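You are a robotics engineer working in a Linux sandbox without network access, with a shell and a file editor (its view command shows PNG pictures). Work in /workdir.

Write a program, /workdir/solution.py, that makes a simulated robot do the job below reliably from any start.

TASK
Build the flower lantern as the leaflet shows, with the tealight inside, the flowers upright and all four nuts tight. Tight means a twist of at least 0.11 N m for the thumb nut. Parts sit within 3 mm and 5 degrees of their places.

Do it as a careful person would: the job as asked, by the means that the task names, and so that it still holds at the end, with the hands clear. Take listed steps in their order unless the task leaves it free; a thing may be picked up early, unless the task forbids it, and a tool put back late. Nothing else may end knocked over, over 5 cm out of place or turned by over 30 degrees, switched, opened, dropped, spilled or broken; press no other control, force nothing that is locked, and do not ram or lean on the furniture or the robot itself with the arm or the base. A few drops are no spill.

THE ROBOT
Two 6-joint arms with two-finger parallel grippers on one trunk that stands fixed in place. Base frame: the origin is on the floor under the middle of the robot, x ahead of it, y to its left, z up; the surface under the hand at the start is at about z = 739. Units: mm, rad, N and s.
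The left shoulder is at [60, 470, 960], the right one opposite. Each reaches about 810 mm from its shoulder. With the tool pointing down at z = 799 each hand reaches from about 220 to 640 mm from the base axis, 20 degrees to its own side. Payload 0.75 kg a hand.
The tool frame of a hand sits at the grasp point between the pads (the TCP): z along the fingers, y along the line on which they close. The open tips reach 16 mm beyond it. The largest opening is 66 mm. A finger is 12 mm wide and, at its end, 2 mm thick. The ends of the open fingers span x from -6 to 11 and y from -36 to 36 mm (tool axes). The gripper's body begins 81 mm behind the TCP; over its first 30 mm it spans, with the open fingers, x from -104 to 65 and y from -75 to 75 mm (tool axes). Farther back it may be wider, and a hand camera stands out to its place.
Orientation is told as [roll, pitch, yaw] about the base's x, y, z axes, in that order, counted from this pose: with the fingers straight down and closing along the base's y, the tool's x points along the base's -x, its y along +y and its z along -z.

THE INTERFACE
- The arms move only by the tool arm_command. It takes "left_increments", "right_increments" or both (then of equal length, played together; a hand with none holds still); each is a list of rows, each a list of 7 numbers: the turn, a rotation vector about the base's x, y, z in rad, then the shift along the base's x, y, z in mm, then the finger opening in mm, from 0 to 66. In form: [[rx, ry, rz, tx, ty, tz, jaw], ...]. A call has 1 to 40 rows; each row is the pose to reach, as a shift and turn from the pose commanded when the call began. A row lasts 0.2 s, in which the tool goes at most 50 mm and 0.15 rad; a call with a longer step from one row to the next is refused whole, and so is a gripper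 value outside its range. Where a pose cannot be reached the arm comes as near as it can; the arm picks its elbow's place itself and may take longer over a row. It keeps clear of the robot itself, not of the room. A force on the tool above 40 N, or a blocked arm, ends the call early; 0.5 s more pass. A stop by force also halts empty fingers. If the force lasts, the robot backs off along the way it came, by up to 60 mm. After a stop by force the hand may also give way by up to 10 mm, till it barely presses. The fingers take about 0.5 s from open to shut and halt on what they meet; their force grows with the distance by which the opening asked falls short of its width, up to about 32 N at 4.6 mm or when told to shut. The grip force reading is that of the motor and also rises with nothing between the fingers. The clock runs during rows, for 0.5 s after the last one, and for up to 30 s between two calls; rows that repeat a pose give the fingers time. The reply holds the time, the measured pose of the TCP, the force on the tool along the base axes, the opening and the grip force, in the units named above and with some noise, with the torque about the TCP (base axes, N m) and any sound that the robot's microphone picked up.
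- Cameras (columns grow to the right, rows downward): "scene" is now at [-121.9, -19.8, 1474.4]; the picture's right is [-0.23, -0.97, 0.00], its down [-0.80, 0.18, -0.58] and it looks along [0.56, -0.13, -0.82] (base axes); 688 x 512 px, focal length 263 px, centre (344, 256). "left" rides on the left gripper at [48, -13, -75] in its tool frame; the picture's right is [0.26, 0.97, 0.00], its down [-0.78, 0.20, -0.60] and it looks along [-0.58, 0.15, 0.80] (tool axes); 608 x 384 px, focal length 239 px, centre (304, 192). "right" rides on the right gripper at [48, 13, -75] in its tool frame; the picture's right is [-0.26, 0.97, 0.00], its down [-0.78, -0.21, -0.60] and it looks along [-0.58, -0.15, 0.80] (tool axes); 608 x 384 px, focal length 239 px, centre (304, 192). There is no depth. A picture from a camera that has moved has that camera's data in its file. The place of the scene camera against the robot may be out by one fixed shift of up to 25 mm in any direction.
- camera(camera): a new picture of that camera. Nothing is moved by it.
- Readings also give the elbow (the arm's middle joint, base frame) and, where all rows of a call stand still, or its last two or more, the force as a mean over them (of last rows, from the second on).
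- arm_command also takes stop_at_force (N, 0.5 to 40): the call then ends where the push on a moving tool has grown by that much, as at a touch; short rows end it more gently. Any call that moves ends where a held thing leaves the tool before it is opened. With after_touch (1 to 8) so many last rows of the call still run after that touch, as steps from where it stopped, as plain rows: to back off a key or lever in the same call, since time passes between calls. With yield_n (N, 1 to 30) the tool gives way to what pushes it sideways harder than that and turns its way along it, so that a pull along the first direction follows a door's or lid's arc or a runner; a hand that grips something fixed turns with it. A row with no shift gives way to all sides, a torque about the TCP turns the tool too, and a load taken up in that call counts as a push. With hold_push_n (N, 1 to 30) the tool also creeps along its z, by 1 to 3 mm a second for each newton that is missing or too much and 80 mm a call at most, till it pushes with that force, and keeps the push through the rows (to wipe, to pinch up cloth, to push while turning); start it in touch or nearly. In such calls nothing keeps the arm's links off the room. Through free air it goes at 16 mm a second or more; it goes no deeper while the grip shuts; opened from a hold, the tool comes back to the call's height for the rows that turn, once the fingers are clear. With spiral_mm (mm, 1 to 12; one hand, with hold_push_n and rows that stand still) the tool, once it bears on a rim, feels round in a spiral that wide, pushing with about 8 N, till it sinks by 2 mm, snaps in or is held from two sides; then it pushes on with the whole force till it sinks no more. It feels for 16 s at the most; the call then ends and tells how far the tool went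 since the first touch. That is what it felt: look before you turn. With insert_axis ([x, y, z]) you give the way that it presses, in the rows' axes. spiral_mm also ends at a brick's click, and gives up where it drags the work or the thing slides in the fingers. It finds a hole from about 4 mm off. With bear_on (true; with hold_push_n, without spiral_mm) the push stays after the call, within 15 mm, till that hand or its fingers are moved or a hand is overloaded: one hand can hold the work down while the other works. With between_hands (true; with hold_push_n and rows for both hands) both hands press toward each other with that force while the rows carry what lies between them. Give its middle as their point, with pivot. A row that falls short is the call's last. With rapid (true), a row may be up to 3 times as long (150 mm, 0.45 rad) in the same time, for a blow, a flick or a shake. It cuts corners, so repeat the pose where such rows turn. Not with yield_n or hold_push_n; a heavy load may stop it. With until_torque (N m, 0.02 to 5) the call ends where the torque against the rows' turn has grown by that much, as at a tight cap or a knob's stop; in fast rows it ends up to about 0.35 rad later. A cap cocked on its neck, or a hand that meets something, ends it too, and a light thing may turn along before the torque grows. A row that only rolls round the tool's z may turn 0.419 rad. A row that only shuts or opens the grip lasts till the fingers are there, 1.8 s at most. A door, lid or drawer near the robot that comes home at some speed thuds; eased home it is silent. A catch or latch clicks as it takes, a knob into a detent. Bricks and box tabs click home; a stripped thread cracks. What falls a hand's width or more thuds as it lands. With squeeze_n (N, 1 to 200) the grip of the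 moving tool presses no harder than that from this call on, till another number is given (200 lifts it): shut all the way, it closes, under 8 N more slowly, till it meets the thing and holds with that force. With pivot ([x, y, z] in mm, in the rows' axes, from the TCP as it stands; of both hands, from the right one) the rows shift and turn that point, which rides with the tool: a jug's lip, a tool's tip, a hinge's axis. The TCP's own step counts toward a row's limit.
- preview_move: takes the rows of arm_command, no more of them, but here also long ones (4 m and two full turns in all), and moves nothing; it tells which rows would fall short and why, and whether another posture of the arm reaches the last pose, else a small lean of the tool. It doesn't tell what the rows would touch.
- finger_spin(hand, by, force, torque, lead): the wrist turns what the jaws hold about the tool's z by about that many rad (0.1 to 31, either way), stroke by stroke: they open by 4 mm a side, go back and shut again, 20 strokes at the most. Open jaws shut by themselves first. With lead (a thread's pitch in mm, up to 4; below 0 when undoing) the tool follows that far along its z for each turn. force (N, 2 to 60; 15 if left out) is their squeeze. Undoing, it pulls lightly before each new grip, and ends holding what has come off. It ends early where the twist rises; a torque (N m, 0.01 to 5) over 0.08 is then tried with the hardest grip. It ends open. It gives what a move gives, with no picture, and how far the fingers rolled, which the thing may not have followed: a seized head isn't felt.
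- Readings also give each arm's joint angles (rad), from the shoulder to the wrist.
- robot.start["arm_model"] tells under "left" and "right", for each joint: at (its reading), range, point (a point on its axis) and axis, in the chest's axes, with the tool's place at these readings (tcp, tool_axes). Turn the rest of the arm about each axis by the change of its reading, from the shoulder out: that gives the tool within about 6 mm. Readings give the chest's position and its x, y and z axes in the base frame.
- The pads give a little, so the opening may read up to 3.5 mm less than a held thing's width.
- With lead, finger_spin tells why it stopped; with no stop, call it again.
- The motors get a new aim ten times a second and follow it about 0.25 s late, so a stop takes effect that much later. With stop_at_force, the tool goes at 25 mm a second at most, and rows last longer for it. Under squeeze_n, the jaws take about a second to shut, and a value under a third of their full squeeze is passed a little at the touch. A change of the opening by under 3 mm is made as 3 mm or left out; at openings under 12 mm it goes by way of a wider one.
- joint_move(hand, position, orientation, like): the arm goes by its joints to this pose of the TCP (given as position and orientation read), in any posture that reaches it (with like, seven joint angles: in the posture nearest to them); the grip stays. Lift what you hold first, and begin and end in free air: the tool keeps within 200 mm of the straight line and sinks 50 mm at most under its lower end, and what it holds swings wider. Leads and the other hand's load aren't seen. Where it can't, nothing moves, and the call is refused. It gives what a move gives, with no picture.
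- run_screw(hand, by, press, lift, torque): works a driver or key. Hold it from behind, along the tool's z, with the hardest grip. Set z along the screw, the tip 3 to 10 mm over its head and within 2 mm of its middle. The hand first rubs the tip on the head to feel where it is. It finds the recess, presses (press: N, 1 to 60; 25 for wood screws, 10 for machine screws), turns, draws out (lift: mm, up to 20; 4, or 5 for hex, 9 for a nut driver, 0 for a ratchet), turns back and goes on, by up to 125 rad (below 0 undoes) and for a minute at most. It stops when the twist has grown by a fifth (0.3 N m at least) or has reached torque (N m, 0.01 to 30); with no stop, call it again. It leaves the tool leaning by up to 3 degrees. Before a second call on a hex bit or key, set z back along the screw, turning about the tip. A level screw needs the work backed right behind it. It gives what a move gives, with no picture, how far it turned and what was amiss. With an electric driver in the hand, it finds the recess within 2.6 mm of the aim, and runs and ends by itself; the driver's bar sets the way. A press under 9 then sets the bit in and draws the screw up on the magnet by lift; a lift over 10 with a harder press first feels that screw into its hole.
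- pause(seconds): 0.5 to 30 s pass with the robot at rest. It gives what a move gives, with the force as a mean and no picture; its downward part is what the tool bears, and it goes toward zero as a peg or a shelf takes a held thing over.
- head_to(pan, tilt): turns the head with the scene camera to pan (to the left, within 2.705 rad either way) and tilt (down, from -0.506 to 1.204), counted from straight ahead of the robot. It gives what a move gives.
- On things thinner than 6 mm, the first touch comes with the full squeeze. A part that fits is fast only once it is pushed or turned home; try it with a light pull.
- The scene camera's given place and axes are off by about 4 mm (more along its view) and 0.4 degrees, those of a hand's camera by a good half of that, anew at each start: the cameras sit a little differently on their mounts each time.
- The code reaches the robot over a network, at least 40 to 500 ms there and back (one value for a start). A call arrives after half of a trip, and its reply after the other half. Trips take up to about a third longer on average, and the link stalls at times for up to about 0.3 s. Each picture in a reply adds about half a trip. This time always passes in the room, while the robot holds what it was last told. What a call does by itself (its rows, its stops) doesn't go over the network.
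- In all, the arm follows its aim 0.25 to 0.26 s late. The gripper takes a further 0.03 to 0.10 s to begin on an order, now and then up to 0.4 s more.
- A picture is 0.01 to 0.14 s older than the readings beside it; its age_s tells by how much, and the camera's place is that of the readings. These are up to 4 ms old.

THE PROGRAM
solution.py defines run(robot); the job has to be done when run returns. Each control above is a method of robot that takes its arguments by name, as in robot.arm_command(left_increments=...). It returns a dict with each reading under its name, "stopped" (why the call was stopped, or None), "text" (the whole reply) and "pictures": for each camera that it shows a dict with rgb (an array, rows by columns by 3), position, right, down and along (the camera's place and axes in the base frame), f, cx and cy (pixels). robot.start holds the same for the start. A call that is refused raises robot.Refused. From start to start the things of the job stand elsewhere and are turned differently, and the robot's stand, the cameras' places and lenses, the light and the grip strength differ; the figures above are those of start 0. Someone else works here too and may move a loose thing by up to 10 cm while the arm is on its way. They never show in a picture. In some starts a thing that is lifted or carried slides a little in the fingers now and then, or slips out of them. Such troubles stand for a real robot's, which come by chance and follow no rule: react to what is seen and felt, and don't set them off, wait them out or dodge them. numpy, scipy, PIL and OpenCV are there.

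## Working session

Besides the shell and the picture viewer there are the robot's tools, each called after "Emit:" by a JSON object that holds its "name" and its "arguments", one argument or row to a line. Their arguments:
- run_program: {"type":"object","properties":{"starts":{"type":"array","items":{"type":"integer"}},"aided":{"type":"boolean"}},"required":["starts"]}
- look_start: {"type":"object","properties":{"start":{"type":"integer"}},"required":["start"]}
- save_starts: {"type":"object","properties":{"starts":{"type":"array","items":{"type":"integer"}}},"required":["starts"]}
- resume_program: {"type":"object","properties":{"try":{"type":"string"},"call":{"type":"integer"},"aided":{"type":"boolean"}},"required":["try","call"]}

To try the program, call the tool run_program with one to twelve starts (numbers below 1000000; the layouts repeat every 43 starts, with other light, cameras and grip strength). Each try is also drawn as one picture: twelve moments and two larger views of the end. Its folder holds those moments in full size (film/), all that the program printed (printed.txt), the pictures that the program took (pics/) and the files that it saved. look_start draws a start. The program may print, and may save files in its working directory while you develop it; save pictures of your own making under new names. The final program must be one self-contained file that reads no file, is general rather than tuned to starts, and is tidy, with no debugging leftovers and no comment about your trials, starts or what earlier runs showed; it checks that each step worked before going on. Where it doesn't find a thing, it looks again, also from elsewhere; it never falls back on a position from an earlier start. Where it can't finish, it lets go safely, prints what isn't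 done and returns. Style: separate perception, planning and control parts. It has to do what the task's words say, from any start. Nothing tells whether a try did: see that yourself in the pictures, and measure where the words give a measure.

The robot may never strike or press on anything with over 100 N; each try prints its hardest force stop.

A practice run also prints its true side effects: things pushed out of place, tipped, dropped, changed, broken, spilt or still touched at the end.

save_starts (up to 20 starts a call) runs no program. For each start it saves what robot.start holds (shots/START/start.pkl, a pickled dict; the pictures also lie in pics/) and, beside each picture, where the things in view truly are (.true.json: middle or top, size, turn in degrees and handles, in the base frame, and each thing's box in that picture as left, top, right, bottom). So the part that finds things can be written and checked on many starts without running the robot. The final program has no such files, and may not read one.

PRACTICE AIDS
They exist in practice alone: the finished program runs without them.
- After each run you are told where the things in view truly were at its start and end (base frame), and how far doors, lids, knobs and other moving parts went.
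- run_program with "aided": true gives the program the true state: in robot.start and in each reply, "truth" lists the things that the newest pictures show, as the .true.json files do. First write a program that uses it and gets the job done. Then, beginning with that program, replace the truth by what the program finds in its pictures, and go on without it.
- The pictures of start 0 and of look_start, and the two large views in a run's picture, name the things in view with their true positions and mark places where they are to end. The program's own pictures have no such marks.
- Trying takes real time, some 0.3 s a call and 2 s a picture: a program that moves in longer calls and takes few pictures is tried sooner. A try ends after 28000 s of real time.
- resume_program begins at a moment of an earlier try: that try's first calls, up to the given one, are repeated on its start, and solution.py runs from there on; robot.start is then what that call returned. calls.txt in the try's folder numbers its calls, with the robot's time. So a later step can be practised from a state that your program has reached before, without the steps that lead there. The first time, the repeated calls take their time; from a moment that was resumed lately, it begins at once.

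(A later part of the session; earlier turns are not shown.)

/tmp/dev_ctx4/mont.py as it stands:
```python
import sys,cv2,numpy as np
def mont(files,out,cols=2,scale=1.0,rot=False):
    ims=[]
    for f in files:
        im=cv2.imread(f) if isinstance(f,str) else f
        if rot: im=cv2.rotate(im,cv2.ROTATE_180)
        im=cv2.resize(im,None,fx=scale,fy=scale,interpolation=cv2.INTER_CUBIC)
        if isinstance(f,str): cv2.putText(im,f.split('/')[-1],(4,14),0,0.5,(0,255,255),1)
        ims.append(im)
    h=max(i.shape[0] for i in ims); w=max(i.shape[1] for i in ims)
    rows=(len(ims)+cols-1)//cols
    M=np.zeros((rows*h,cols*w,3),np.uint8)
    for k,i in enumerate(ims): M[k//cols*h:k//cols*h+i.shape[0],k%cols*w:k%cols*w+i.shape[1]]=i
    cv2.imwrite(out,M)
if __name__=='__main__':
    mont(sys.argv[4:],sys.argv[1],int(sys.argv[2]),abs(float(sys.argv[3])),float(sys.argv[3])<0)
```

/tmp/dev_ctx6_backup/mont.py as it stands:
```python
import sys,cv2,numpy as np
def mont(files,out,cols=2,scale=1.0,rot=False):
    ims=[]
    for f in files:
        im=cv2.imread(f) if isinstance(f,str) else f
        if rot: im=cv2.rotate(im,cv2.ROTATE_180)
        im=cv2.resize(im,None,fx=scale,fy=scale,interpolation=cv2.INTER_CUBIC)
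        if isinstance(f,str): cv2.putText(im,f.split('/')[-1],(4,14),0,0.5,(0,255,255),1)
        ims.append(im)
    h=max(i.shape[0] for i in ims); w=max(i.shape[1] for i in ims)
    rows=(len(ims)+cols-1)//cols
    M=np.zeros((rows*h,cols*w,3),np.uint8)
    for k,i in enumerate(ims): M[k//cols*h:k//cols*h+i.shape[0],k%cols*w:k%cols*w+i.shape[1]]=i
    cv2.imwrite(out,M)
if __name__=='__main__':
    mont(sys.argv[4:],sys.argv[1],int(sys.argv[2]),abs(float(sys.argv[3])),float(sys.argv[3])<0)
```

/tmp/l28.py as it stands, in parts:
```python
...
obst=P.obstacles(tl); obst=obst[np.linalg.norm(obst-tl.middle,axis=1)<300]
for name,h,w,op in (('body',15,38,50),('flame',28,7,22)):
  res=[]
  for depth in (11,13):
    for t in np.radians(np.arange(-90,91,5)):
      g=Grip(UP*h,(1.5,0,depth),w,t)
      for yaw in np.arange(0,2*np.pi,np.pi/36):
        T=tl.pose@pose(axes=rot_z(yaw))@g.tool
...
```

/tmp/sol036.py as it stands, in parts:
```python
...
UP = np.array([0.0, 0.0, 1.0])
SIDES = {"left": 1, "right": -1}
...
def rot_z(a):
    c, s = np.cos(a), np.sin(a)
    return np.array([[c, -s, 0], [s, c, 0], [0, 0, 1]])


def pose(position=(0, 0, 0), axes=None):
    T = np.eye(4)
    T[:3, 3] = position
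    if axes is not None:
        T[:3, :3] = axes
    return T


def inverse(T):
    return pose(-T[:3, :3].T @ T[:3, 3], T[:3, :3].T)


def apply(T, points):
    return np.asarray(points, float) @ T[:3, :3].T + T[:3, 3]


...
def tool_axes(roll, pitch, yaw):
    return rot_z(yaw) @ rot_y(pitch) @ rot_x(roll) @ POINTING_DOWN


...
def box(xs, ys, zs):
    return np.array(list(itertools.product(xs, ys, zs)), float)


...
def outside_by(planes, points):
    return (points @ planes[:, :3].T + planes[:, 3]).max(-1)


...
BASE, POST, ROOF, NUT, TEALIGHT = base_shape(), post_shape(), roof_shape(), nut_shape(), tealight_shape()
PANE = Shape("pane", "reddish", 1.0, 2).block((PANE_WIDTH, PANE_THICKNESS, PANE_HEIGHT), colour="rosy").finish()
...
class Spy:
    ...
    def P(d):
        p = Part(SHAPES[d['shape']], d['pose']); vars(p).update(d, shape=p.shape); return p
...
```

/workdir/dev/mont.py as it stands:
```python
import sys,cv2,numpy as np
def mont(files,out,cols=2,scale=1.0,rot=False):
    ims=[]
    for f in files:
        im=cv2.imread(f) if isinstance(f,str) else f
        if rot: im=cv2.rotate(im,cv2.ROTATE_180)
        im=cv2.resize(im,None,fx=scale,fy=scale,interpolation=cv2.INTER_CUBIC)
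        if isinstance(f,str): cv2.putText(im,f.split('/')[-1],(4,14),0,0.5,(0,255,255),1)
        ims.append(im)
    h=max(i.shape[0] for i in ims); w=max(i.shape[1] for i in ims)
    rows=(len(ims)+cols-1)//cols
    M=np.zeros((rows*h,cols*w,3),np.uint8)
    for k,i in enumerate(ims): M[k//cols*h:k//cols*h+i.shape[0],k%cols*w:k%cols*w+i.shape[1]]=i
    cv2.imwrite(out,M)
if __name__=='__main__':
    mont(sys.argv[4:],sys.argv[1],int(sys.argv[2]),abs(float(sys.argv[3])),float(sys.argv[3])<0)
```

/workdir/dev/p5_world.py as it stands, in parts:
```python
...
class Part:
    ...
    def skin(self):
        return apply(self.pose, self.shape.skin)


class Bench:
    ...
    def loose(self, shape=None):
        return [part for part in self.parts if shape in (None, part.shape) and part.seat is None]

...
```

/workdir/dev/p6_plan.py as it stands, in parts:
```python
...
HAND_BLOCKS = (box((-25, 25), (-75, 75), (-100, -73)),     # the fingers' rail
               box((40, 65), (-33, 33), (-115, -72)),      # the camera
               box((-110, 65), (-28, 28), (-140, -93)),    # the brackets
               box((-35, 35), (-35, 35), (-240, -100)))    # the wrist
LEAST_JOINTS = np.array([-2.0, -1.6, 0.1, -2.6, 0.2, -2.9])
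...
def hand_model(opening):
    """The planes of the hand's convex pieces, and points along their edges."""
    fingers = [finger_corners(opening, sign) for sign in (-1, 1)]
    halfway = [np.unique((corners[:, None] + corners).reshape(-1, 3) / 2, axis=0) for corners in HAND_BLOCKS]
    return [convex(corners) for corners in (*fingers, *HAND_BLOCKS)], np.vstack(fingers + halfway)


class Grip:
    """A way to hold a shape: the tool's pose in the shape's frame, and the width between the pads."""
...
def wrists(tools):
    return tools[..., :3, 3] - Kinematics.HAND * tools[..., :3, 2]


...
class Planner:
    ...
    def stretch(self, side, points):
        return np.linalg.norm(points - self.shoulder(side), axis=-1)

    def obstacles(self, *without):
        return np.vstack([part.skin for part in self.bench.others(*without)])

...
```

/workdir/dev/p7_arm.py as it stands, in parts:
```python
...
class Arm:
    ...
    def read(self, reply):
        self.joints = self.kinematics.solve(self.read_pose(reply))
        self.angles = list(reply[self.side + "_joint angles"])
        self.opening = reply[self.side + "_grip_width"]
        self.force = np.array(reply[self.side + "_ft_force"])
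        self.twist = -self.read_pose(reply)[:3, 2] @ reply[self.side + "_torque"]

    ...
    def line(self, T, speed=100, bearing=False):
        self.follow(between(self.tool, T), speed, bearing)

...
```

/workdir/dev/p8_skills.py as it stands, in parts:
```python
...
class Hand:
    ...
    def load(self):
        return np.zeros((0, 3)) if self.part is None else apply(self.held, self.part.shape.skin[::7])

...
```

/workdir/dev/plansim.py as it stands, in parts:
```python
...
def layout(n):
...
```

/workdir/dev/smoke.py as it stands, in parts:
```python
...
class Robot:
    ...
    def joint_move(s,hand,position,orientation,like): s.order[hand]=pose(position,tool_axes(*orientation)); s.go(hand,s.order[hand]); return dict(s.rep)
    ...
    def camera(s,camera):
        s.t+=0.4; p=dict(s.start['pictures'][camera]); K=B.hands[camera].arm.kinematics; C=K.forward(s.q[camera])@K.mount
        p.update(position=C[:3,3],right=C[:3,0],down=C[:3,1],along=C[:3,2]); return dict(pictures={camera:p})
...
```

View /tmp/o.png

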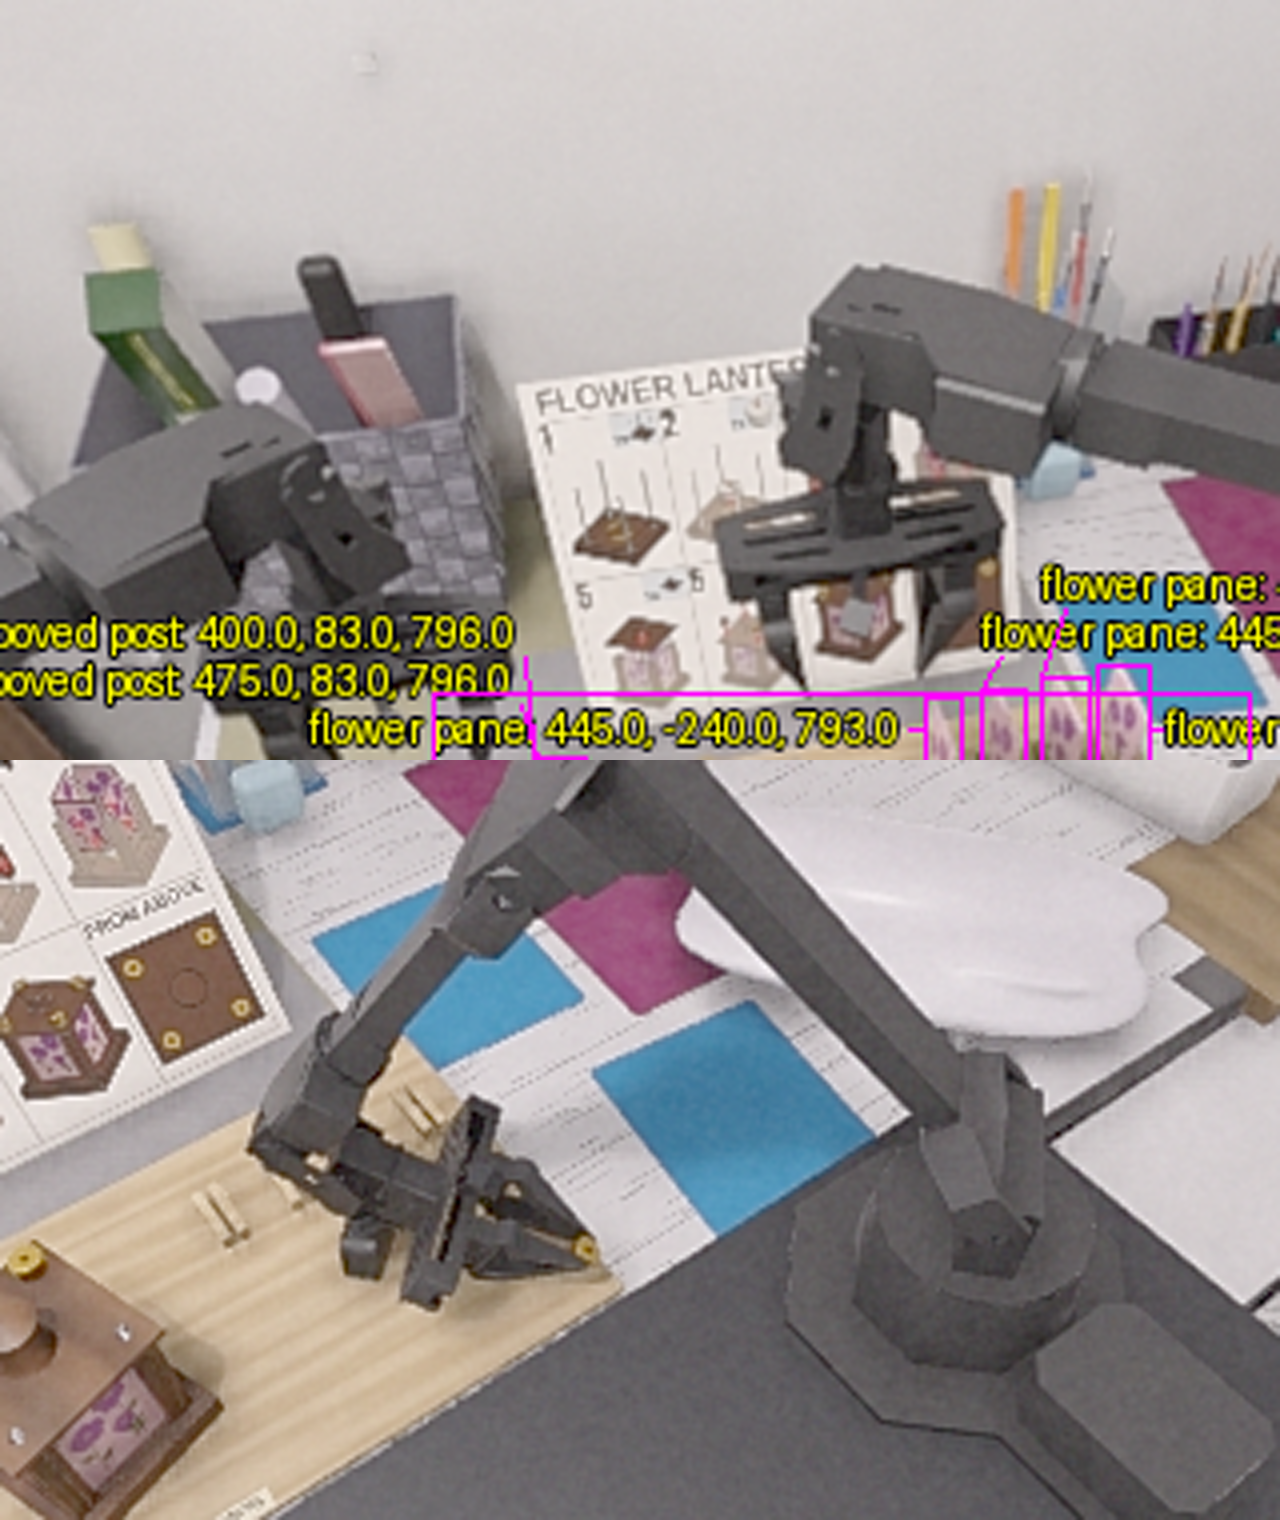

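```bash
cd /workdir; export OMP_NUM_THREADS=1 OPENBLAS_NUM_THREADS=1; cat > /tmp/br.py <<'E'
exec(open('/workdir/dev/lib.py').read())
import json
ims=[]
def tile(p,T):
    C=np.array([p['right'],p['down'],p['along']]); 
    def pr(P):
        q=(apply(T,P)-np.array(p['position']))@C.T; return q[...,:2]/q[...,2:]*p['f']+[p['cx'],p['cy']],q[...,2]
    c,d=pr(np.array([-50.,0,-110])); r=105*p['f']/d; s=210/r; M=np.array([[s,0,210-c[0]*s],[0,s,210-c[1]*s]])
    im=cv2.warpAffine(p['rgb'][...,::-1].copy(),M,(420,420),flags=cv2.INTER_CUBIC); im=((im/255.)**0.55*255).astype(np.uint8)
    for b,col in ((box((-110,-35),(-22,22),(-140,-93)),(0,0,255)),(HAND_BLOCKS[0],(0,200,0))):
        q=pr(b)[0]*s+M[:,2]
        for i in range(8):
            for j in range(i):
                if (b[i]!=b[j]).sum()==1: cv2.line(im,tuple(q[i].round().astype(int).tolist()),tuple(q[j].round().astype(int).tolist()),col,1)
    return im,d
out=[]
for n in os.listdir('/workdir/shots'):
    s=pickle.load(open(f'/workdir/shots/{n}/start.pkl','rb'))
    for side in SIDES:
        T=pose(s[side+'_position'],tool_axes(*s[side+'_orientation']))
        for cam in ('scene','left' if side=='right' else 'right'):
            p=s['pictures'][cam]; C=np.array([p['right'],p['down'],p['along']]); q=C@(apply(T,np.array([-80.,0,-110]))-p['position'])
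            u=q[:2]/q[2]*p['f']
            if q[2]>50 and abs(u[0])<p['cx']-30 and abs(u[1])<p['cy']-30: out.append((q[2],n,side,cam,p,T))
out.sort(key=lambda o:o[0]); print([(round(o[0]),*o[1:4]) for o in out[:12]])
ims=[tile(o[4],o[5])[0] for o in out[:9]]
cv2.imwrite('/tmp/o.png',np.vstack([np.hstack(ims[k:k+3]) for k in (0,3,6)]))
E
python3 /tmp/br.py
```

```text
[(436, '301', 'left', 'scene'), (466, '334', 'left', 'scene'), (470, '39', 'right', 'scene'), (478, '305', 'left', 'scene'), (479, '19', 'right', 'scene'), (482, '40', 'left', 'scene'), (486, '324', 'right', 'scene'), (491, '45', 'right', 'scene'), (499, '304', 'left', 'scene'), (502, '32', 'left', 'scene'), (502, '333', 'left', 'scene'), (508, '39', 'left', 'scene')]
```

View /tmp/o.png

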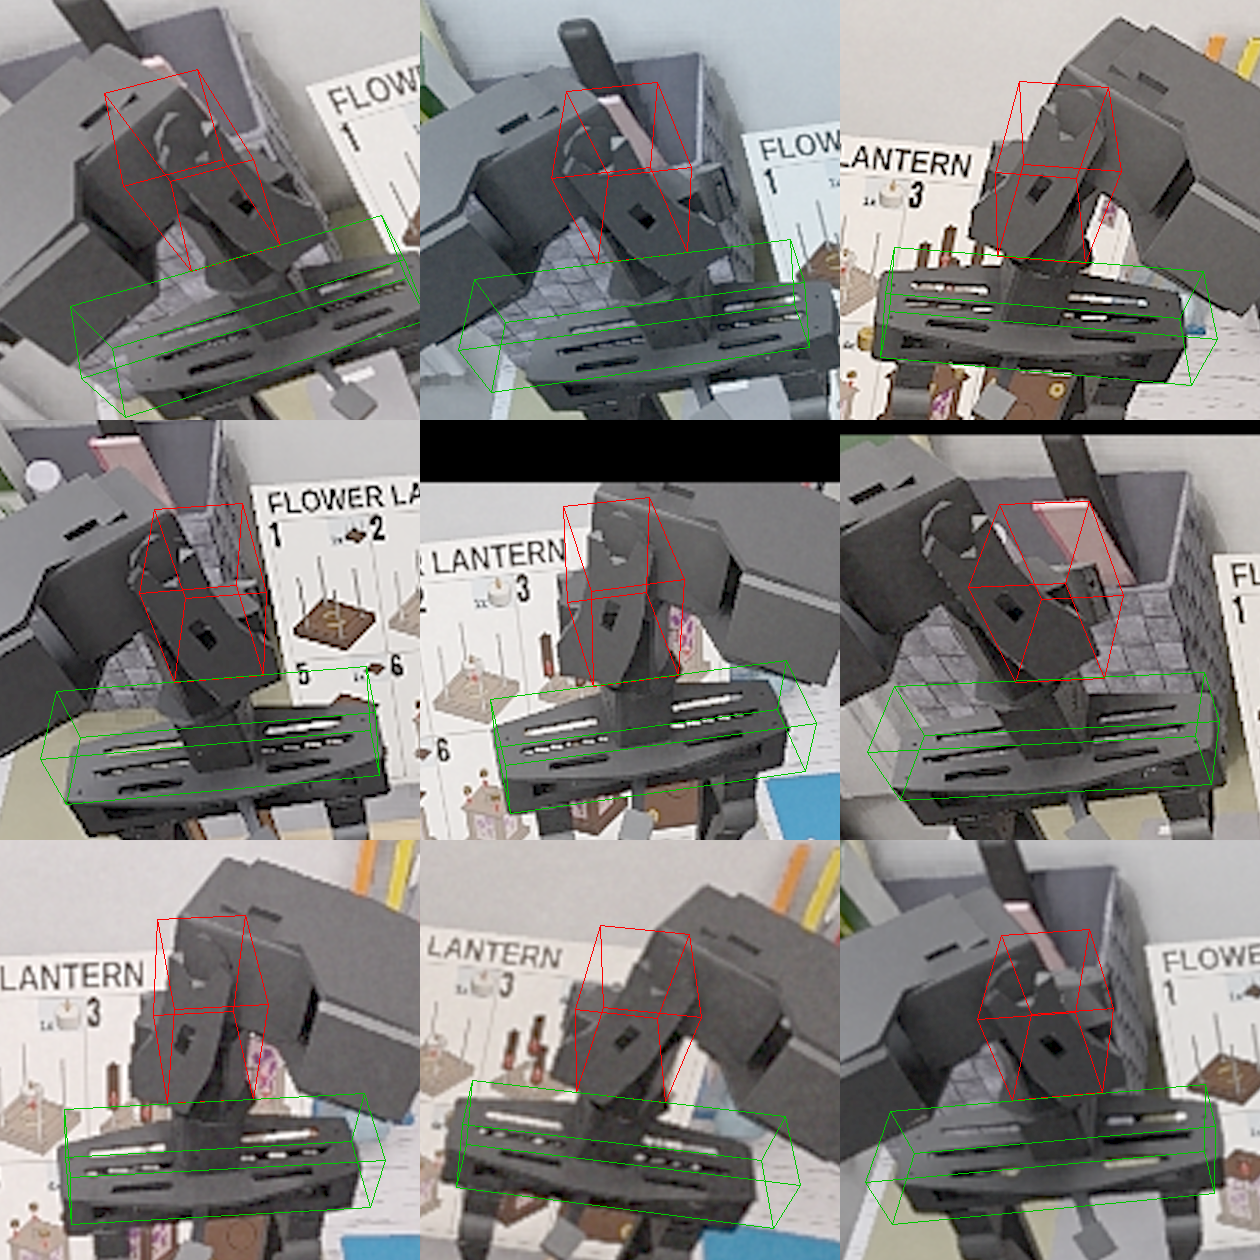

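```bash
cd /workdir; cat > solution.py <<'E'
def run(robot):
    def go(hand, p, o):
        try:
            r = robot.joint_move(hand=hand, position=p, orientation=o)
            print(hand, r[hand + "_position"], r[hand + "_orientation"])
        except robot.Refused as e:
            print(hand, "refused", e)
    go("left", [330, 300, 1060], [0, 0, 0])
    go("right", [330, -90, 940], [0, 0, 1.57])
    go("left", [330, 200, 1090], [0, 0, -1.57])
    robot.camera(camera="left")
    go("left", [330, 130, 1010], [0, -0.7, -1.57])
    robot.camera(camera="left")
    go("left", [330, 140, 950], [0, -1.1, -1.57])
    robot.camera(camera="left")
E
```

```text
(no output)
```

Emit:
{"name": "resume_program", "arguments": {
  "try": "045_start325",
  "call": 1
}}

```text
start 325: the program ran to its end; ended at 10 s after 8 calls; force stops 0; side effects: none; picture: runs/048_start325/film.png
truly, at the start (base frame, mm): lantern base middle [460.0, -2.0, 810.0], turned -14.0 degrees; battery tealight middle [587.0, 189.0, 766.0], turned 38.0 degrees; lantern roof middle [342.0, 288.0, 771.0], turned -73.0 degrees; grooved post middle [525.0, 305.0, 796.0], turned -90.0 degrees; flower pane middle [495.0, -90.0, 793.0], turned 0.0 degrees; grooved post middle [525.0, 233.0, 796.0], turned -90.0 degrees; flower pane middle [495.0, -146.0, 793.0], turned 0.0 degrees; grooved post middle [450.0, 305.0, 796.0], turned -90.0 degrees; flower pane middle [495.0, -202.0, 793.0], turned 0.0 degrees; grooved post middle [450.0, 233.0, 796.0], turned -90.0 degrees; flower pane middle [495.0, -258.0, 793.0], turned 0.0 degrees; thumb nut middle [329.0, 22.0, 756.0], turned -105.0 degrees; thumb nut middle [573.0, -37.0, 757.0], turned -54.0 degrees; thumb nut middle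 [425.0, -247.0, 756.0], turned -17.0 degrees; thumb nut middle [605.0, -272.0, 747.0], turned 111.0 degrees; lantern making board middle [425.0, 30.0, 752.0], turned -90.0 degrees
truly, at the end (base frame, mm): lantern base middle [460.0, -2.0, 810.0], turned -14.0 degrees; battery tealight middle [587.0, 189.0, 766.0], turned 38.0 degrees; lantern roof middle [342.0, 288.0, 771.0], turned -73.0 degrees; grooved post middle [525.0, 305.0, 796.0], turned -90.0 degrees; flower pane middle [495.0, -90.0, 793.0], turned 0.0 degrees; grooved post middle [525.0, 233.0, 796.0], turned -90.0 degrees; flower pane middle [495.0, -146.0, 793.0], turned 0.0 degrees; grooved post middle [450.0, 305.0, 796.0], turned -90.0 degrees; flower pane middle [495.0, -202.0, 793.0], turned 0.0 degrees; grooved post middle [450.0, 233.0, 796.0], turned -90.0 degrees; flower pane middle [495.0, -258.0, 793.0], turned 0.0 degrees; thumb nut middle [329.0, 22.0, 756.0], turned -105.0 degrees; thumb nut middle [573.0, -37.0, 757.0], turned -54.0 degrees; thumb nut middle [425.0, -247.0, 756.0], turned -17.0 degrees; thumb nut middle [605.0, -272.0, 747.0], turned 111.0 degrees; lantern making board middle [425.0, 30.0, 752.0], turned -90.0 degrees
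left [333.6, 300.1, 1051.7] [0.018, 0.026, 0.002]
right [329.7, -92.0, 937.7] [0.005, 0.009, 1.56]
left [329.2, 202.7, 1084.9] [-0.009, 0.009, -1.562]
left [329.9, 129.6, 995.9] [-0.038, -0.667, -1.553]
left [328.5, 138.9, 949.6] [0.006, -1.096, -1.583]
```

```bash
cd /workdir; cp keep044/solution.py .; d=runs/$(ls -t runs | head -1); ls $d/pics; python3 - <<E
import cv2,numpy as np,glob
fs=sorted(glob.glob('$d/pics/*left.png'))
g=lambda im:((im/255.)**0.55*255).astype(np.uint8)
cv2.imwrite('/tmp/o.png',np.vstack([cv2.resize(g(cv2.imread(f)[:200]),None,fx=2,fy=2,interpolation=cv2.INTER_CUBIC) for f in fs]))
E
```

```text
006_left.json
006_left.png
008_left.json
008_left.png
010_left.json
010_left.png
```

View /tmp/o.png

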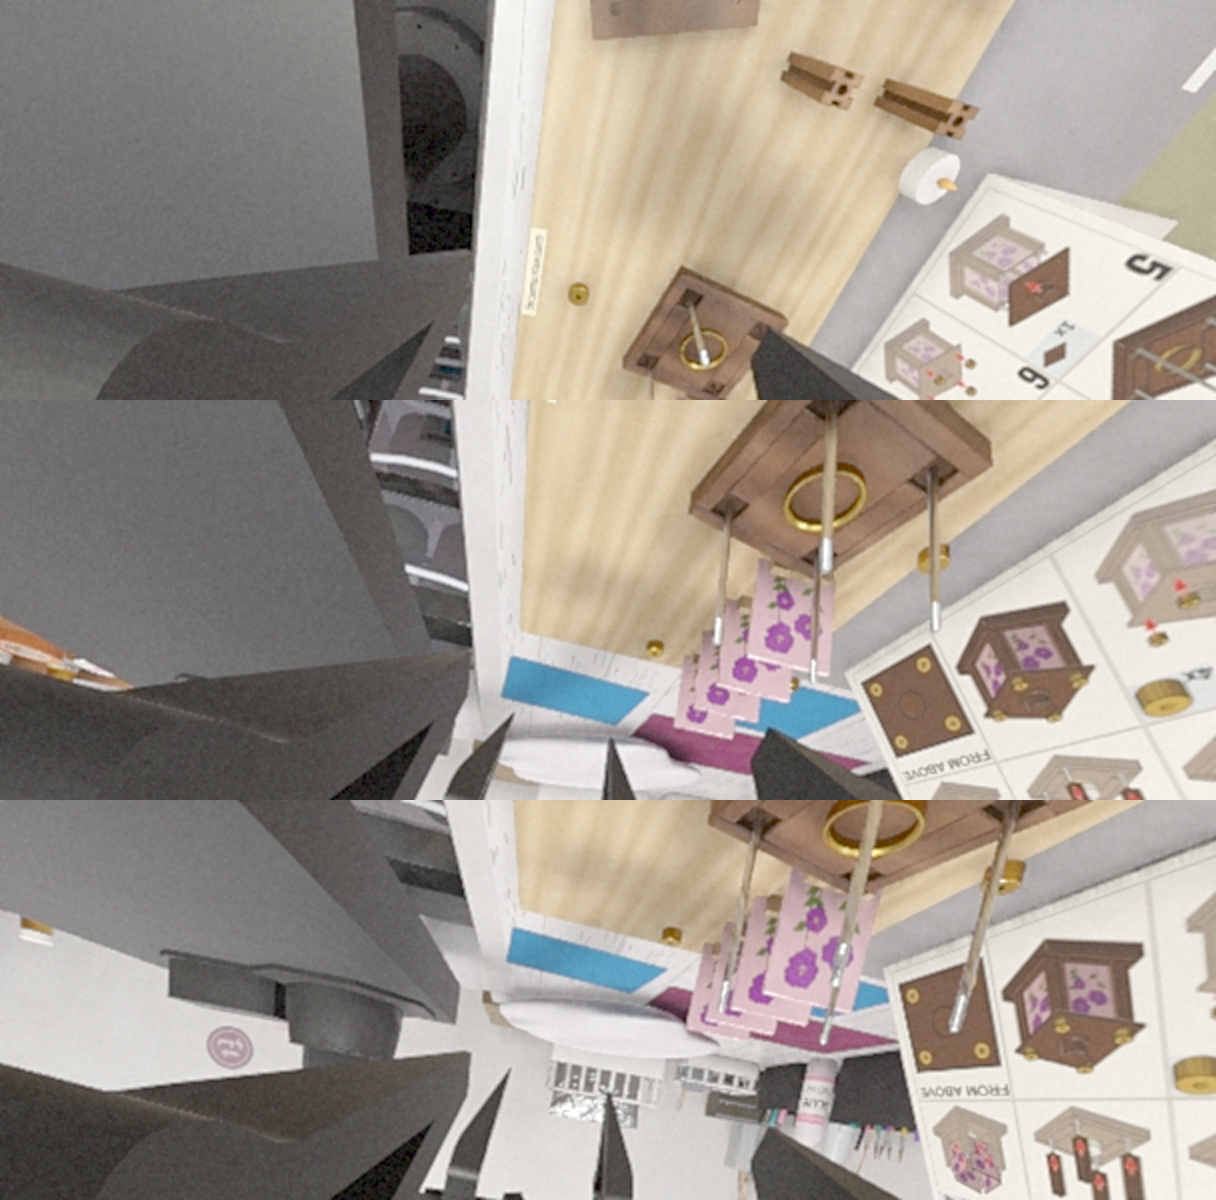

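```bash
cd /workdir; python3 - <<E
import cv2,numpy as np,glob
fs=sorted(glob.glob('runs/048_start325/pics/*left.png'))
g=lambda im:((im/255.)**0.55*255).astype(np.uint8)
cv2.imwrite('/tmp/o.png',np.hstack([cv2.resize(g(cv2.imread(f)[150:,180:400]),None,fx=3,fy=3,interpolation=cv2.INTER_CUBIC) for f in fs[1:]]))
E
```

```text
(no output)
```

View /tmp/o.png

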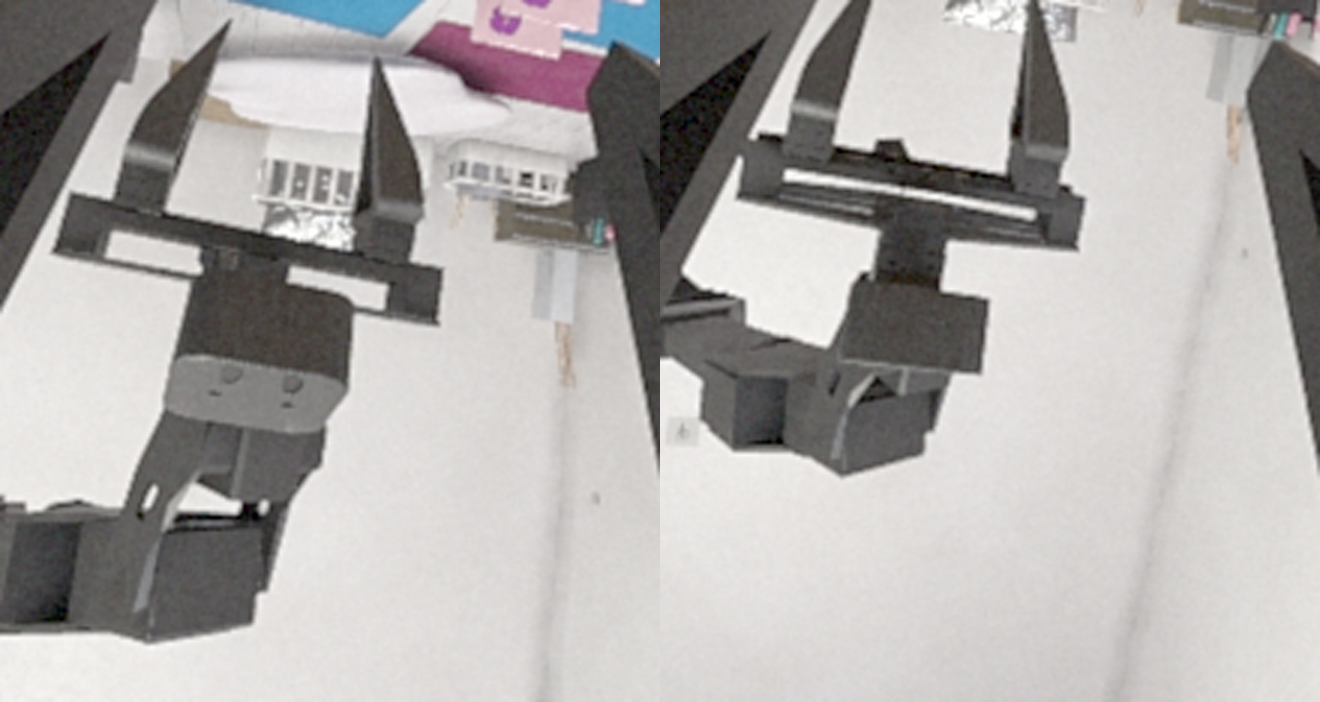

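```bash
cd /workdir; export OMP_NUM_THREADS=1 OPENBLAS_NUM_THREADS=1; cat > /tmp/br2.py <<'E'
exec(open('/workdir/dev/lib.py').read())
import json
T=pose([329.7,-92.0,937.7],tool_axes(0.005,0.009,1.56))
def on_plane(p,uv,x):
    C=np.array([p['right'],p['down'],p['along']]); d=np.r_[(np.array(uv)-[p['cx'],p['cy']])/p['f'],1]@C
    o=apply(inverse(T),np.array(p['position'])); d=T[:3,:3].T@d; return (o+d*(x-o[0])/d[0]).round(1)
for f,off,pts in (('008',0,dict(rail=[(70,195),(441,268),(53,251),(438,324)],box=[(166,385),(346,400),(176,358),(349,380)],tips=[(231,20),(376,58)])),
                  ('010',660,dict(rail=[(752,135),(1084,197),(738,197),(1078,250)],box=[(842,358),(982,372),(853,283),(990,298)]))):
    p=json.load(open(f'/workdir/runs/048_start325/pics/{f}_left.json'))
    for k,v in pts.items():
        print(f,k,[on_plane(p,((u-off+.5)/3-.5+180,(w+.5)/3-.5+150),{'rail':-15,'box':-100,'tips':2}[k]).tolist() for u,w in v])
E
python3 /tmp/br2.py
```

```text
008 rail [[-15.0, 78.5, -58.4], [-15.0, -70.6, -56.2], [-15.0, 78.3, -79.9], [-15.0, -73.0, -78.5]]
008 box [[-100.0, 22.9, -110.7], [-100.0, -24.7, -106.5], [-100.0, 22.1, -103.7], [-100.0, -24.5, -101.3]]
008 tips [[2.0, 38.4, 34.4], [2.0, -29.4, 34.0]]
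010 rail [[-15.0, 81.4, -77.7], [-15.0, -62.5, -76.9], [-15.0, 82.6, -105.0], [-15.0, -65.6, -101.4]]
010 box [[-100.0, 24.4, -124.1], [-100.0, -21.0, -121.8], [-100.0, 25.6, -98.6], [-100.0, -18.1, -96.1]]
```

```bash
cd /workdir; export OMP_NUM_THREADS=1 OPENBLAS_NUM_THREADS=1; python3 - <<'E'
from dev.sub import sub
sub('p6_plan.py',"""               box((-110, 65), (-28, 28), (-140, -93)),    # the brackets
""","""               box((0, 65), (-28, 28), (-140, -93)),       # its bracket
               box((-110, 0), (-22, 22), (-140, -93)),     # the bracket at the back
""")
E
sed -i "s/np.pi\/36/np.pi\/72/; s/(('body',15,38,50),('flame',28,7,22))/(('body',15,38,56),)/; s/for depth in (11,13)/for depth in (11,)/; s/np.arange(-90,91,5)/np.arange(-90,-29,2.5)/; s/res\[:8\]/res[:14]/" /tmp/l28.py; timeout 500 python3 /tmp/l28.py | sed 's/np.float64//g'
```

```text
(625.58 -105.00 751.94 yaw 0.00 tilt 29.00) [ 634. -105.  767.]
body 256
   ((-2.5), (10.7), 662, 597, 11, -53, 188, [0.39, 0.1, -0.91], [0.91, 0.08, 0.4])
   ((-3.3), (9.7), 661, 601, 11, -53, 185, [0.4, 0.07, -0.92], [0.92, 0.05, 0.4])
   ((-4.4), (8.9), 655, 598, 11, -55, 182, [0.44, 0.04, -0.9], [0.9, 0.03, 0.44])
   ((-5.6), (9.9), 656, 594, 11, -55, 185, [0.44, 0.07, -0.9], [0.9, 0.05, 0.44])
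   ((-5.6), (14.3), 679, 599, 11, -48, 202, [0.27, 0.28, -0.92], [0.9, 0.26, 0.34])
   ((-5.8), (13.0), 683, 596, 11, -48, 210, [0.23, 0.37, -0.9], [0.87, 0.34, 0.36])
   ((-6.0), (13.8), 678, 600, 11, -48, 200, [0.28, 0.25, -0.93], [0.91, 0.23, 0.34])
   ((-6.0), (13.4), 680, 598, 11, -48, 205, [0.26, 0.31, -0.91], [0.89, 0.29, 0.35])
   ((-6.1), (12.2), 678, 588, 11, -50, 208, [0.28, 0.35, -0.89], [0.87, 0.3, 0.39])
   ((-6.1), (13.3), 676, 602, 11, -48, 198, [0.29, 0.22, -0.93], [0.92, 0.2, 0.33])
   ((-6.1), (12.6), 682, 597, 11, -48, 208, [0.24, 0.34, -0.91], [0.88, 0.31, 0.35])
   ((-6.4), (10.9), 658, 590, 11, -55, 188, [0.43, 0.11, -0.9], [0.89, 0.07, 0.44])
   ((-6.8), (10.2), 652, 587, 11, -58, 185, [0.47, 0.07, -0.88], [0.88, 0.05, 0.48])
   ((-6.8), (11.9), 674, 580, 11, -53, 208, [0.32, 0.37, -0.87], [0.86, 0.28, 0.43])
  within 592:
   ((-6.1), (12.2), 678, 588, 11, -50, 208, [0.28, 0.35, -0.89], [0.87, 0.3, 0.39])
   ((-6.4), (10.9), 658, 590, 11, -55, 188, [0.43, 0.11, -0.9], [0.89, 0.07, 0.44])
   ((-6.8), (10.2), 652, 587, 11, -58, 185, [0.47, 0.07, -0.88], [0.88, 0.05, 0.48])
   ((-6.8), (11.9), 674, 580, 11, -53, 208, [0.32, 0.37, -0.87], [0.86, 0.28, 0.43])
   ((-7.3), (9.1), 650, 591, 11, -58, 182, [0.48, 0.04, -0.88], [0.88, 0.02, 0.48])
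   ((-7.3), (11.7), 670, 572, 11, -55, 208, [0.36, 0.38, -0.85], [0.84, 0.26, 0.47])
```

```bash
cd /workdir; export OMP_NUM_THREADS=1 OPENBLAS_NUM_THREADS=1; cat > /tmp/l28b.py <<'E'
import sys; sys.argv=['x']; __name__='m'
exec(open('/workdir/dev/plansim.py').read())
B=layout(28); b=B.bench; P=B.planner
tl=b.loose(TEALIGHT)[0]
obst=P.obstacles(tl); obst=obst[np.linalg.norm(obst-tl.middle,axis=1)<300]
print('pane top',max(p.skin[:,2].max() for p in b.loose(PANE)))
HAND_BLOCKS=(box((-25,25),(-75,75),(-100,-80)),*HAND_BLOCKS[1:]); hand_model.cache_clear()
def clear(T,op):
    solids,corners=hand_model(round(op)); pts=apply(inverse(T),obst)
    return np.array([outside_by(pl,pts).min() for pl in solids])
for h,inx,depth in ((15,1.5,11),(15,5,11),(17,1.5,12),(16,6,12)):
    res=[]
    for t in np.radians(np.arange(-70,-39,2.5)):
      g=Grip(UP*h,(inx,0,depth),38,t)
      for yaw in np.radians(np.arange(170,230,2.5)):
        T=tl.pose@pose(axes=rot_z(yaw))@g.tool; s=P.stretch('right',wrists(T))
        if s<600: c=clear(T,56); res.append((c.min().round(1),round(s),round(np.degrees(t),1),round(np.degrees(yaw),1),c.round(1).tolist()))
    res.sort(key=lambda r:-r[0]); print(h,inx,depth)
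    for r in res[:4]+[r for r in res if r[1]<=592][:4]: print('  ',r)
E
timeout 500 python3 /tmp/l28b.py | sed 's/np.float64//g'
```

```text
pane top 835.4
15 1.5 11
   ((-1.0), 594, (-55.0), (185.0), [8.5, -1.0, -0.8, 55.0, 17.8, 1.4, 9.0])
   ((-1.7), 597, (-52.5), (187.5), [5.0, 2.5, 1.1, 58.1, 19.9, -1.7, 11.6])
   ((-1.8), 590, (-55.0), (187.5), [4.6, 0.4, -1.8, 54.4, 18.6, -1.7, 9.6])
   ((-2.9), 583, (-57.5), (187.5), [4.6, -0.4, -2.9, 50.7, 14.6, -1.7, 5.6])
   ((-1.8), 590, (-55.0), (187.5), [4.6, 0.4, -1.8, 54.4, 18.6, -1.7, 9.6])
   ((-2.9), 583, (-57.5), (187.5), [4.6, -0.4, -2.9, 50.7, 14.6, -1.7, 5.6])
   ((-3.4), 587, (-57.5), (185.0), [8.4, -3.4, -2.6, 51.3, 13.9, 1.0, 6.8])
   ((-5.0), 581, (-60.0), (185.0), [8.3, -4.2, -5.0, 47.5, 13.0, 0.6, 4.1])
15 5 11
   ((-1.6), 598, (-52.5), (185.0), [8.6, -1.6, 0.4, 55.2, 18.2, 1.7, 10.8])
   ((-1.7), 594, (-52.5), (187.5), [4.7, 0.3, -0.8, 54.6, 19.0, -1.7, 10.6])
   ((-2.0), 587, (-55.0), (187.5), [4.6, -0.4, -2.0, 50.9, 15.1, -1.7, 7.5])
   ((-3.5), 591, (-55.0), (185.0), [8.4, -3.5, -1.9, 51.5, 14.5, 1.4, 8.7])
   ((-2.0), 587, (-55.0), (187.5), [4.6, -0.4, -2.0, 50.9, 15.1, -1.7, 7.5])
   ((-3.5), 591, (-55.0), (185.0), [8.4, -3.5, -1.9, 51.5, 14.5, 1.4, 8.7])
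   ((-4.2), 585, (-57.5), (185.0), [8.2, -4.2, -4.0, 47.8, 13.6, 1.0, 5.2])
   ((-5.1), 580, (-57.5), (187.5), [4.3, -1.1, -5.1, 47.2, 12.3, -1.7, 5.6])
17 1.5 12
   ((-0.9), 594, (-55.0), (185.0), [8.6, -0.9, 1.4, 56.7, 19.5, 1.5, 10.8])
   ((-1.7), 583, (-57.5), (187.5), [4.4, -0.1, -0.9, 52.4, 16.3, -1.7, 7.7])
   ((-1.7), 590, (-55.0), (187.5), [4.8, 0.7, 0.2, 56.0, 20.2, -1.7, 11.3])
   ((-1.7), 598, (-52.5), (187.5), [5.1, 2.8, 3.3, 59.7, 22.1, -1.7, 13.8])
   ((-1.7), 583, (-57.5), (187.5), [4.4, -0.1, -0.9, 52.4, 16.3, -1.7, 7.7])
   ((-1.7), 590, (-55.0), (187.5), [4.8, 0.7, 0.2, 56.0, 20.2, -1.7, 11.3])
   ((-3.1), 587, (-57.5), (185.0), [8.4, -3.1, -0.9, 53.0, 15.8, 1.3, 8.8])
   ((-3.9), 581, (-60.0), (185.0), [8.2, -3.9, -3.0, 49.3, 15.0, 1.0, 5.8])
16 6 12
   ((-1.7), 586, (-55.0), (187.5), [4.2, -0.7, -1.4, 50.7, 15.1, -1.7, 9.1])
   ((-1.7), 594, (-52.5), (187.5), [4.6, 0.1, 0.8, 54.4, 18.8, -1.7, 11.3])
   ((-2.6), 597, (-52.5), (185.0), [8.5, -2.6, 1.9, 55.0, 18.0, 1.7, 12.4])
   ((-3.7), 580, (-57.5), (187.5), [4.2, -1.3, -3.7, 47.0, 13.9, -1.7, 5.7])
   ((-1.7), 586, (-55.0), (187.5), [4.2, -0.7, -1.4, 50.7, 15.1, -1.7, 9.1])
   ((-3.7), 580, (-57.5), (187.5), [4.2, -1.3, -3.7, 47.0, 13.9, -1.7, 5.7])
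   ((-3.9), 590, (-55.0), (185.0), [8.3, -3.9, -1.3, 51.4, 15.9, 1.4, 9.7])
   ((-4.4), 584, (-57.5), (185.0), [8.1, -4.4, -2.5, 47.6, 14.5, 1.0, 6.0])
```

```bash
cd /workdir; export OMP_NUM_THREADS=1 OPENBLAS_NUM_THREADS=1; grep -n "def tealight_shape" -A9 dev/p2_shapes.py; sed -i 's/for h,inx,depth in .*/for h,inx,depth in ((28.5,2.5,12.5),(28.5,2.5,14)):/; s/(inx,0,depth),38,t/(inx,0,depth),7,t/; s/clear(T,56)/clear(T,22)/; s/np.arange(-70,-39,2.5)/np.arange(-70,-29,2.5)/; s/res\[:4\]+/res[:8]+/; s/<=592\]\[:4\]/<=592][:10]/' /tmp/l28b.py; timeout 500 python3 /tmp/l28b.py | sed 's/np.float64//g'
```

```text
174:def tealight_shape():
175-    shape = Shape("tealight", "white", 2.0, 0).drum(TEALIGHT_RADIUS, TEALIGHT_HEIGHT)
176-    return shape.drum(3.5, 12, UP * (TEALIGHT_HEIGHT + 3), "flame", rims=False).finish()
177-
178-
179-BASE, POST, ROOF, NUT, TEALIGHT = base_shape(), post_shape(), roof_shape(), nut_shape(), tealight_shape()
180-PANE = Shape("pane", "reddish", 1.0, 2).block((PANE_WIDTH, PANE_THICKNESS, PANE_HEIGHT), colour="rosy").finish()
181-ROD_TIP = Shape("rod", "white", 0.6, 0).drum(2.3, 5, rims=False).circle(2.3, UP * 5, UP).finish()
182-BOARD = Shape("board", "tan", 8.0, 2).block(BOARD_SIZE).finish()
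183-
pane top 835.4
28.5 2.5 12.5
   ((1.0), 593, (-50.0), (205.0), [9.2, 16.2, 13.6, 63.4, 36.2, 1.0, 18.8])
   ((0.5), 598, (-55.0), (185.0), [0.5, 4.2, 8.5, 65.1, 27.6, 2.5, 19.0])
   ((0.4), 595, (-50.0), (202.5), [6.4, 14.9, 13.5, 64.8, 34.8, 0.4, 21.6])
   ((0.1), 596, (-50.0), (200.0), [3.4, 14.6, 13.3, 66.0, 34.8, 0.1, 22.5])
   ((0.1), 593, (-50.0), (207.5), [11.9, 17.2, 13.6, 62.0, 36.7, 0.1, 20.2])
   ((-0.1), 598, (-50.0), (197.5), [1.8, 14.2, 13.0, 67.2, 33.5, -0.1, 22.8])
   ((-1.1), 584, (-52.5), (207.5), [11.3, 15.4, 9.9, 59.2, 34.9, -1.1, 15.7])
   ((-1.7), 594, (-55.0), (187.5), [-0.3, 5.2, 8.0, 64.5, 28.4, -1.7, 18.9])
   ((-1.1), 584, (-52.5), (207.5), [11.3, 15.4, 9.9, 59.2, 34.9, -1.1, 15.7])
   ((-1.7), 585, (-52.5), (205.0), [8.8, 13.2, 10.0, 60.5, 34.2, -1.7, 16.8])
   ((-2.5), 591, (-57.5), (185.0), [-2.5, 1.1, 7.0, 61.7, 24.3, 2.1, 15.5])
   ((-2.7), 576, (-55.0), (207.5), [11.1, 14.1, 6.2, 56.4, 31.2, -2.7, 11.8])
   ((-2.9), 569, (-57.5), (207.5), [10.5, 12.8, 3.4, 53.5, 27.4, -2.9, 10.3])
   ((-3.3), 587, (-57.5), (187.5), [-3.3, 2.0, 5.8, 61.1, 25.0, -1.7, 15.5])
   ((-3.7), 592, (-50.0), (210.0), [14.2, 19.6, 13.5, 60.5, 38.4, -3.7, 21.5])
   ((-3.8), 561, (-60.0), (207.5), [10.3, 11.6, 2.0, 50.6, 23.5, -3.8, 9.3])
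   ((-3.9), 577, (-55.0), (205.0), [8.4, 11.9, 6.2, 57.6, 31.2, -3.9, 15.0])
   ((-3.9), 586, (-52.5), (202.5), [6.1, 12.6, 9.9, 61.8, 33.2, -3.9, 19.9])
28.5 2.5 14
   ((2.5), 593, (-50.0), (205.0), [9.6, 16.0, 13.6, 63.4, 37.3, 2.5, 18.8])
   ((1.9), 594, (-50.0), (202.5), [6.6, 14.5, 13.5, 64.8, 36.3, 1.9, 21.6])
   ((1.6), 595, (-50.0), (200.0), [3.6, 14.2, 13.3, 66.0, 35.6, 1.6, 24.0])
   ((1.5), 600, (-50.0), (195.0), [2.1, 13.3, 12.6, 68.3, 33.8, 1.5, 24.8])
   ((1.4), 597, (-50.0), (197.5), [1.7, 13.9, 13.0, 67.2, 35.0, 1.4, 24.3])
   ((0.1), 597, (-55.0), (185.0), [0.1, 3.9, 10.0, 65.1, 27.9, 2.8, 19.4])
   ((0.1), 592, (-50.0), (207.5), [12.1, 16.8, 13.6, 62.0, 38.2, 0.1, 20.2])
   ((-1.1), 584, (-52.5), (207.5), [11.6, 15.3, 9.9, 59.2, 34.9, -1.1, 15.7])
   ((0.1), 592, (-50.0), (207.5), [12.1, 16.8, 13.6, 62.0, 38.2, 0.1, 20.2])
   ((-1.1), 584, (-52.5), (207.5), [11.6, 15.3, 9.9, 59.2, 34.9, -1.1, 15.7])
   ((-1.5), 584, (-52.5), (205.0), [9.1, 13.2, 10.0, 60.5, 34.8, -1.5, 16.8])
   ((-2.4), 586, (-52.5), (202.5), [6.4, 12.3, 9.9, 61.8, 34.6, -2.4, 20.1])
   ((-2.7), 568, (-57.5), (207.5), [10.8, 12.7, 4.7, 53.5, 27.4, -2.7, 10.3])
   ((-2.7), 576, (-55.0), (207.5), [11.3, 14.0, 7.3, 56.4, 31.2, -2.7, 11.8])
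   ((-2.8), 587, (-52.5), (200.0), [3.4, 11.1, 9.7, 63.0, 33.2, -2.8, 21.2])
   ((-2.9), 590, (-57.5), (185.0), [-2.9, 0.7, 7.8, 61.7, 24.3, 2.5, 17.0])
   ((-2.9), 592, (-52.5), (195.0), [-0.3, 10.3, 9.6, 65.2, 32.3, -2.9, 21.3])
   ((-3.0), 560, (-60.0), (207.5), [10.5, 11.5, 3.0, 50.6, 23.5, -3.0, 9.3])
```

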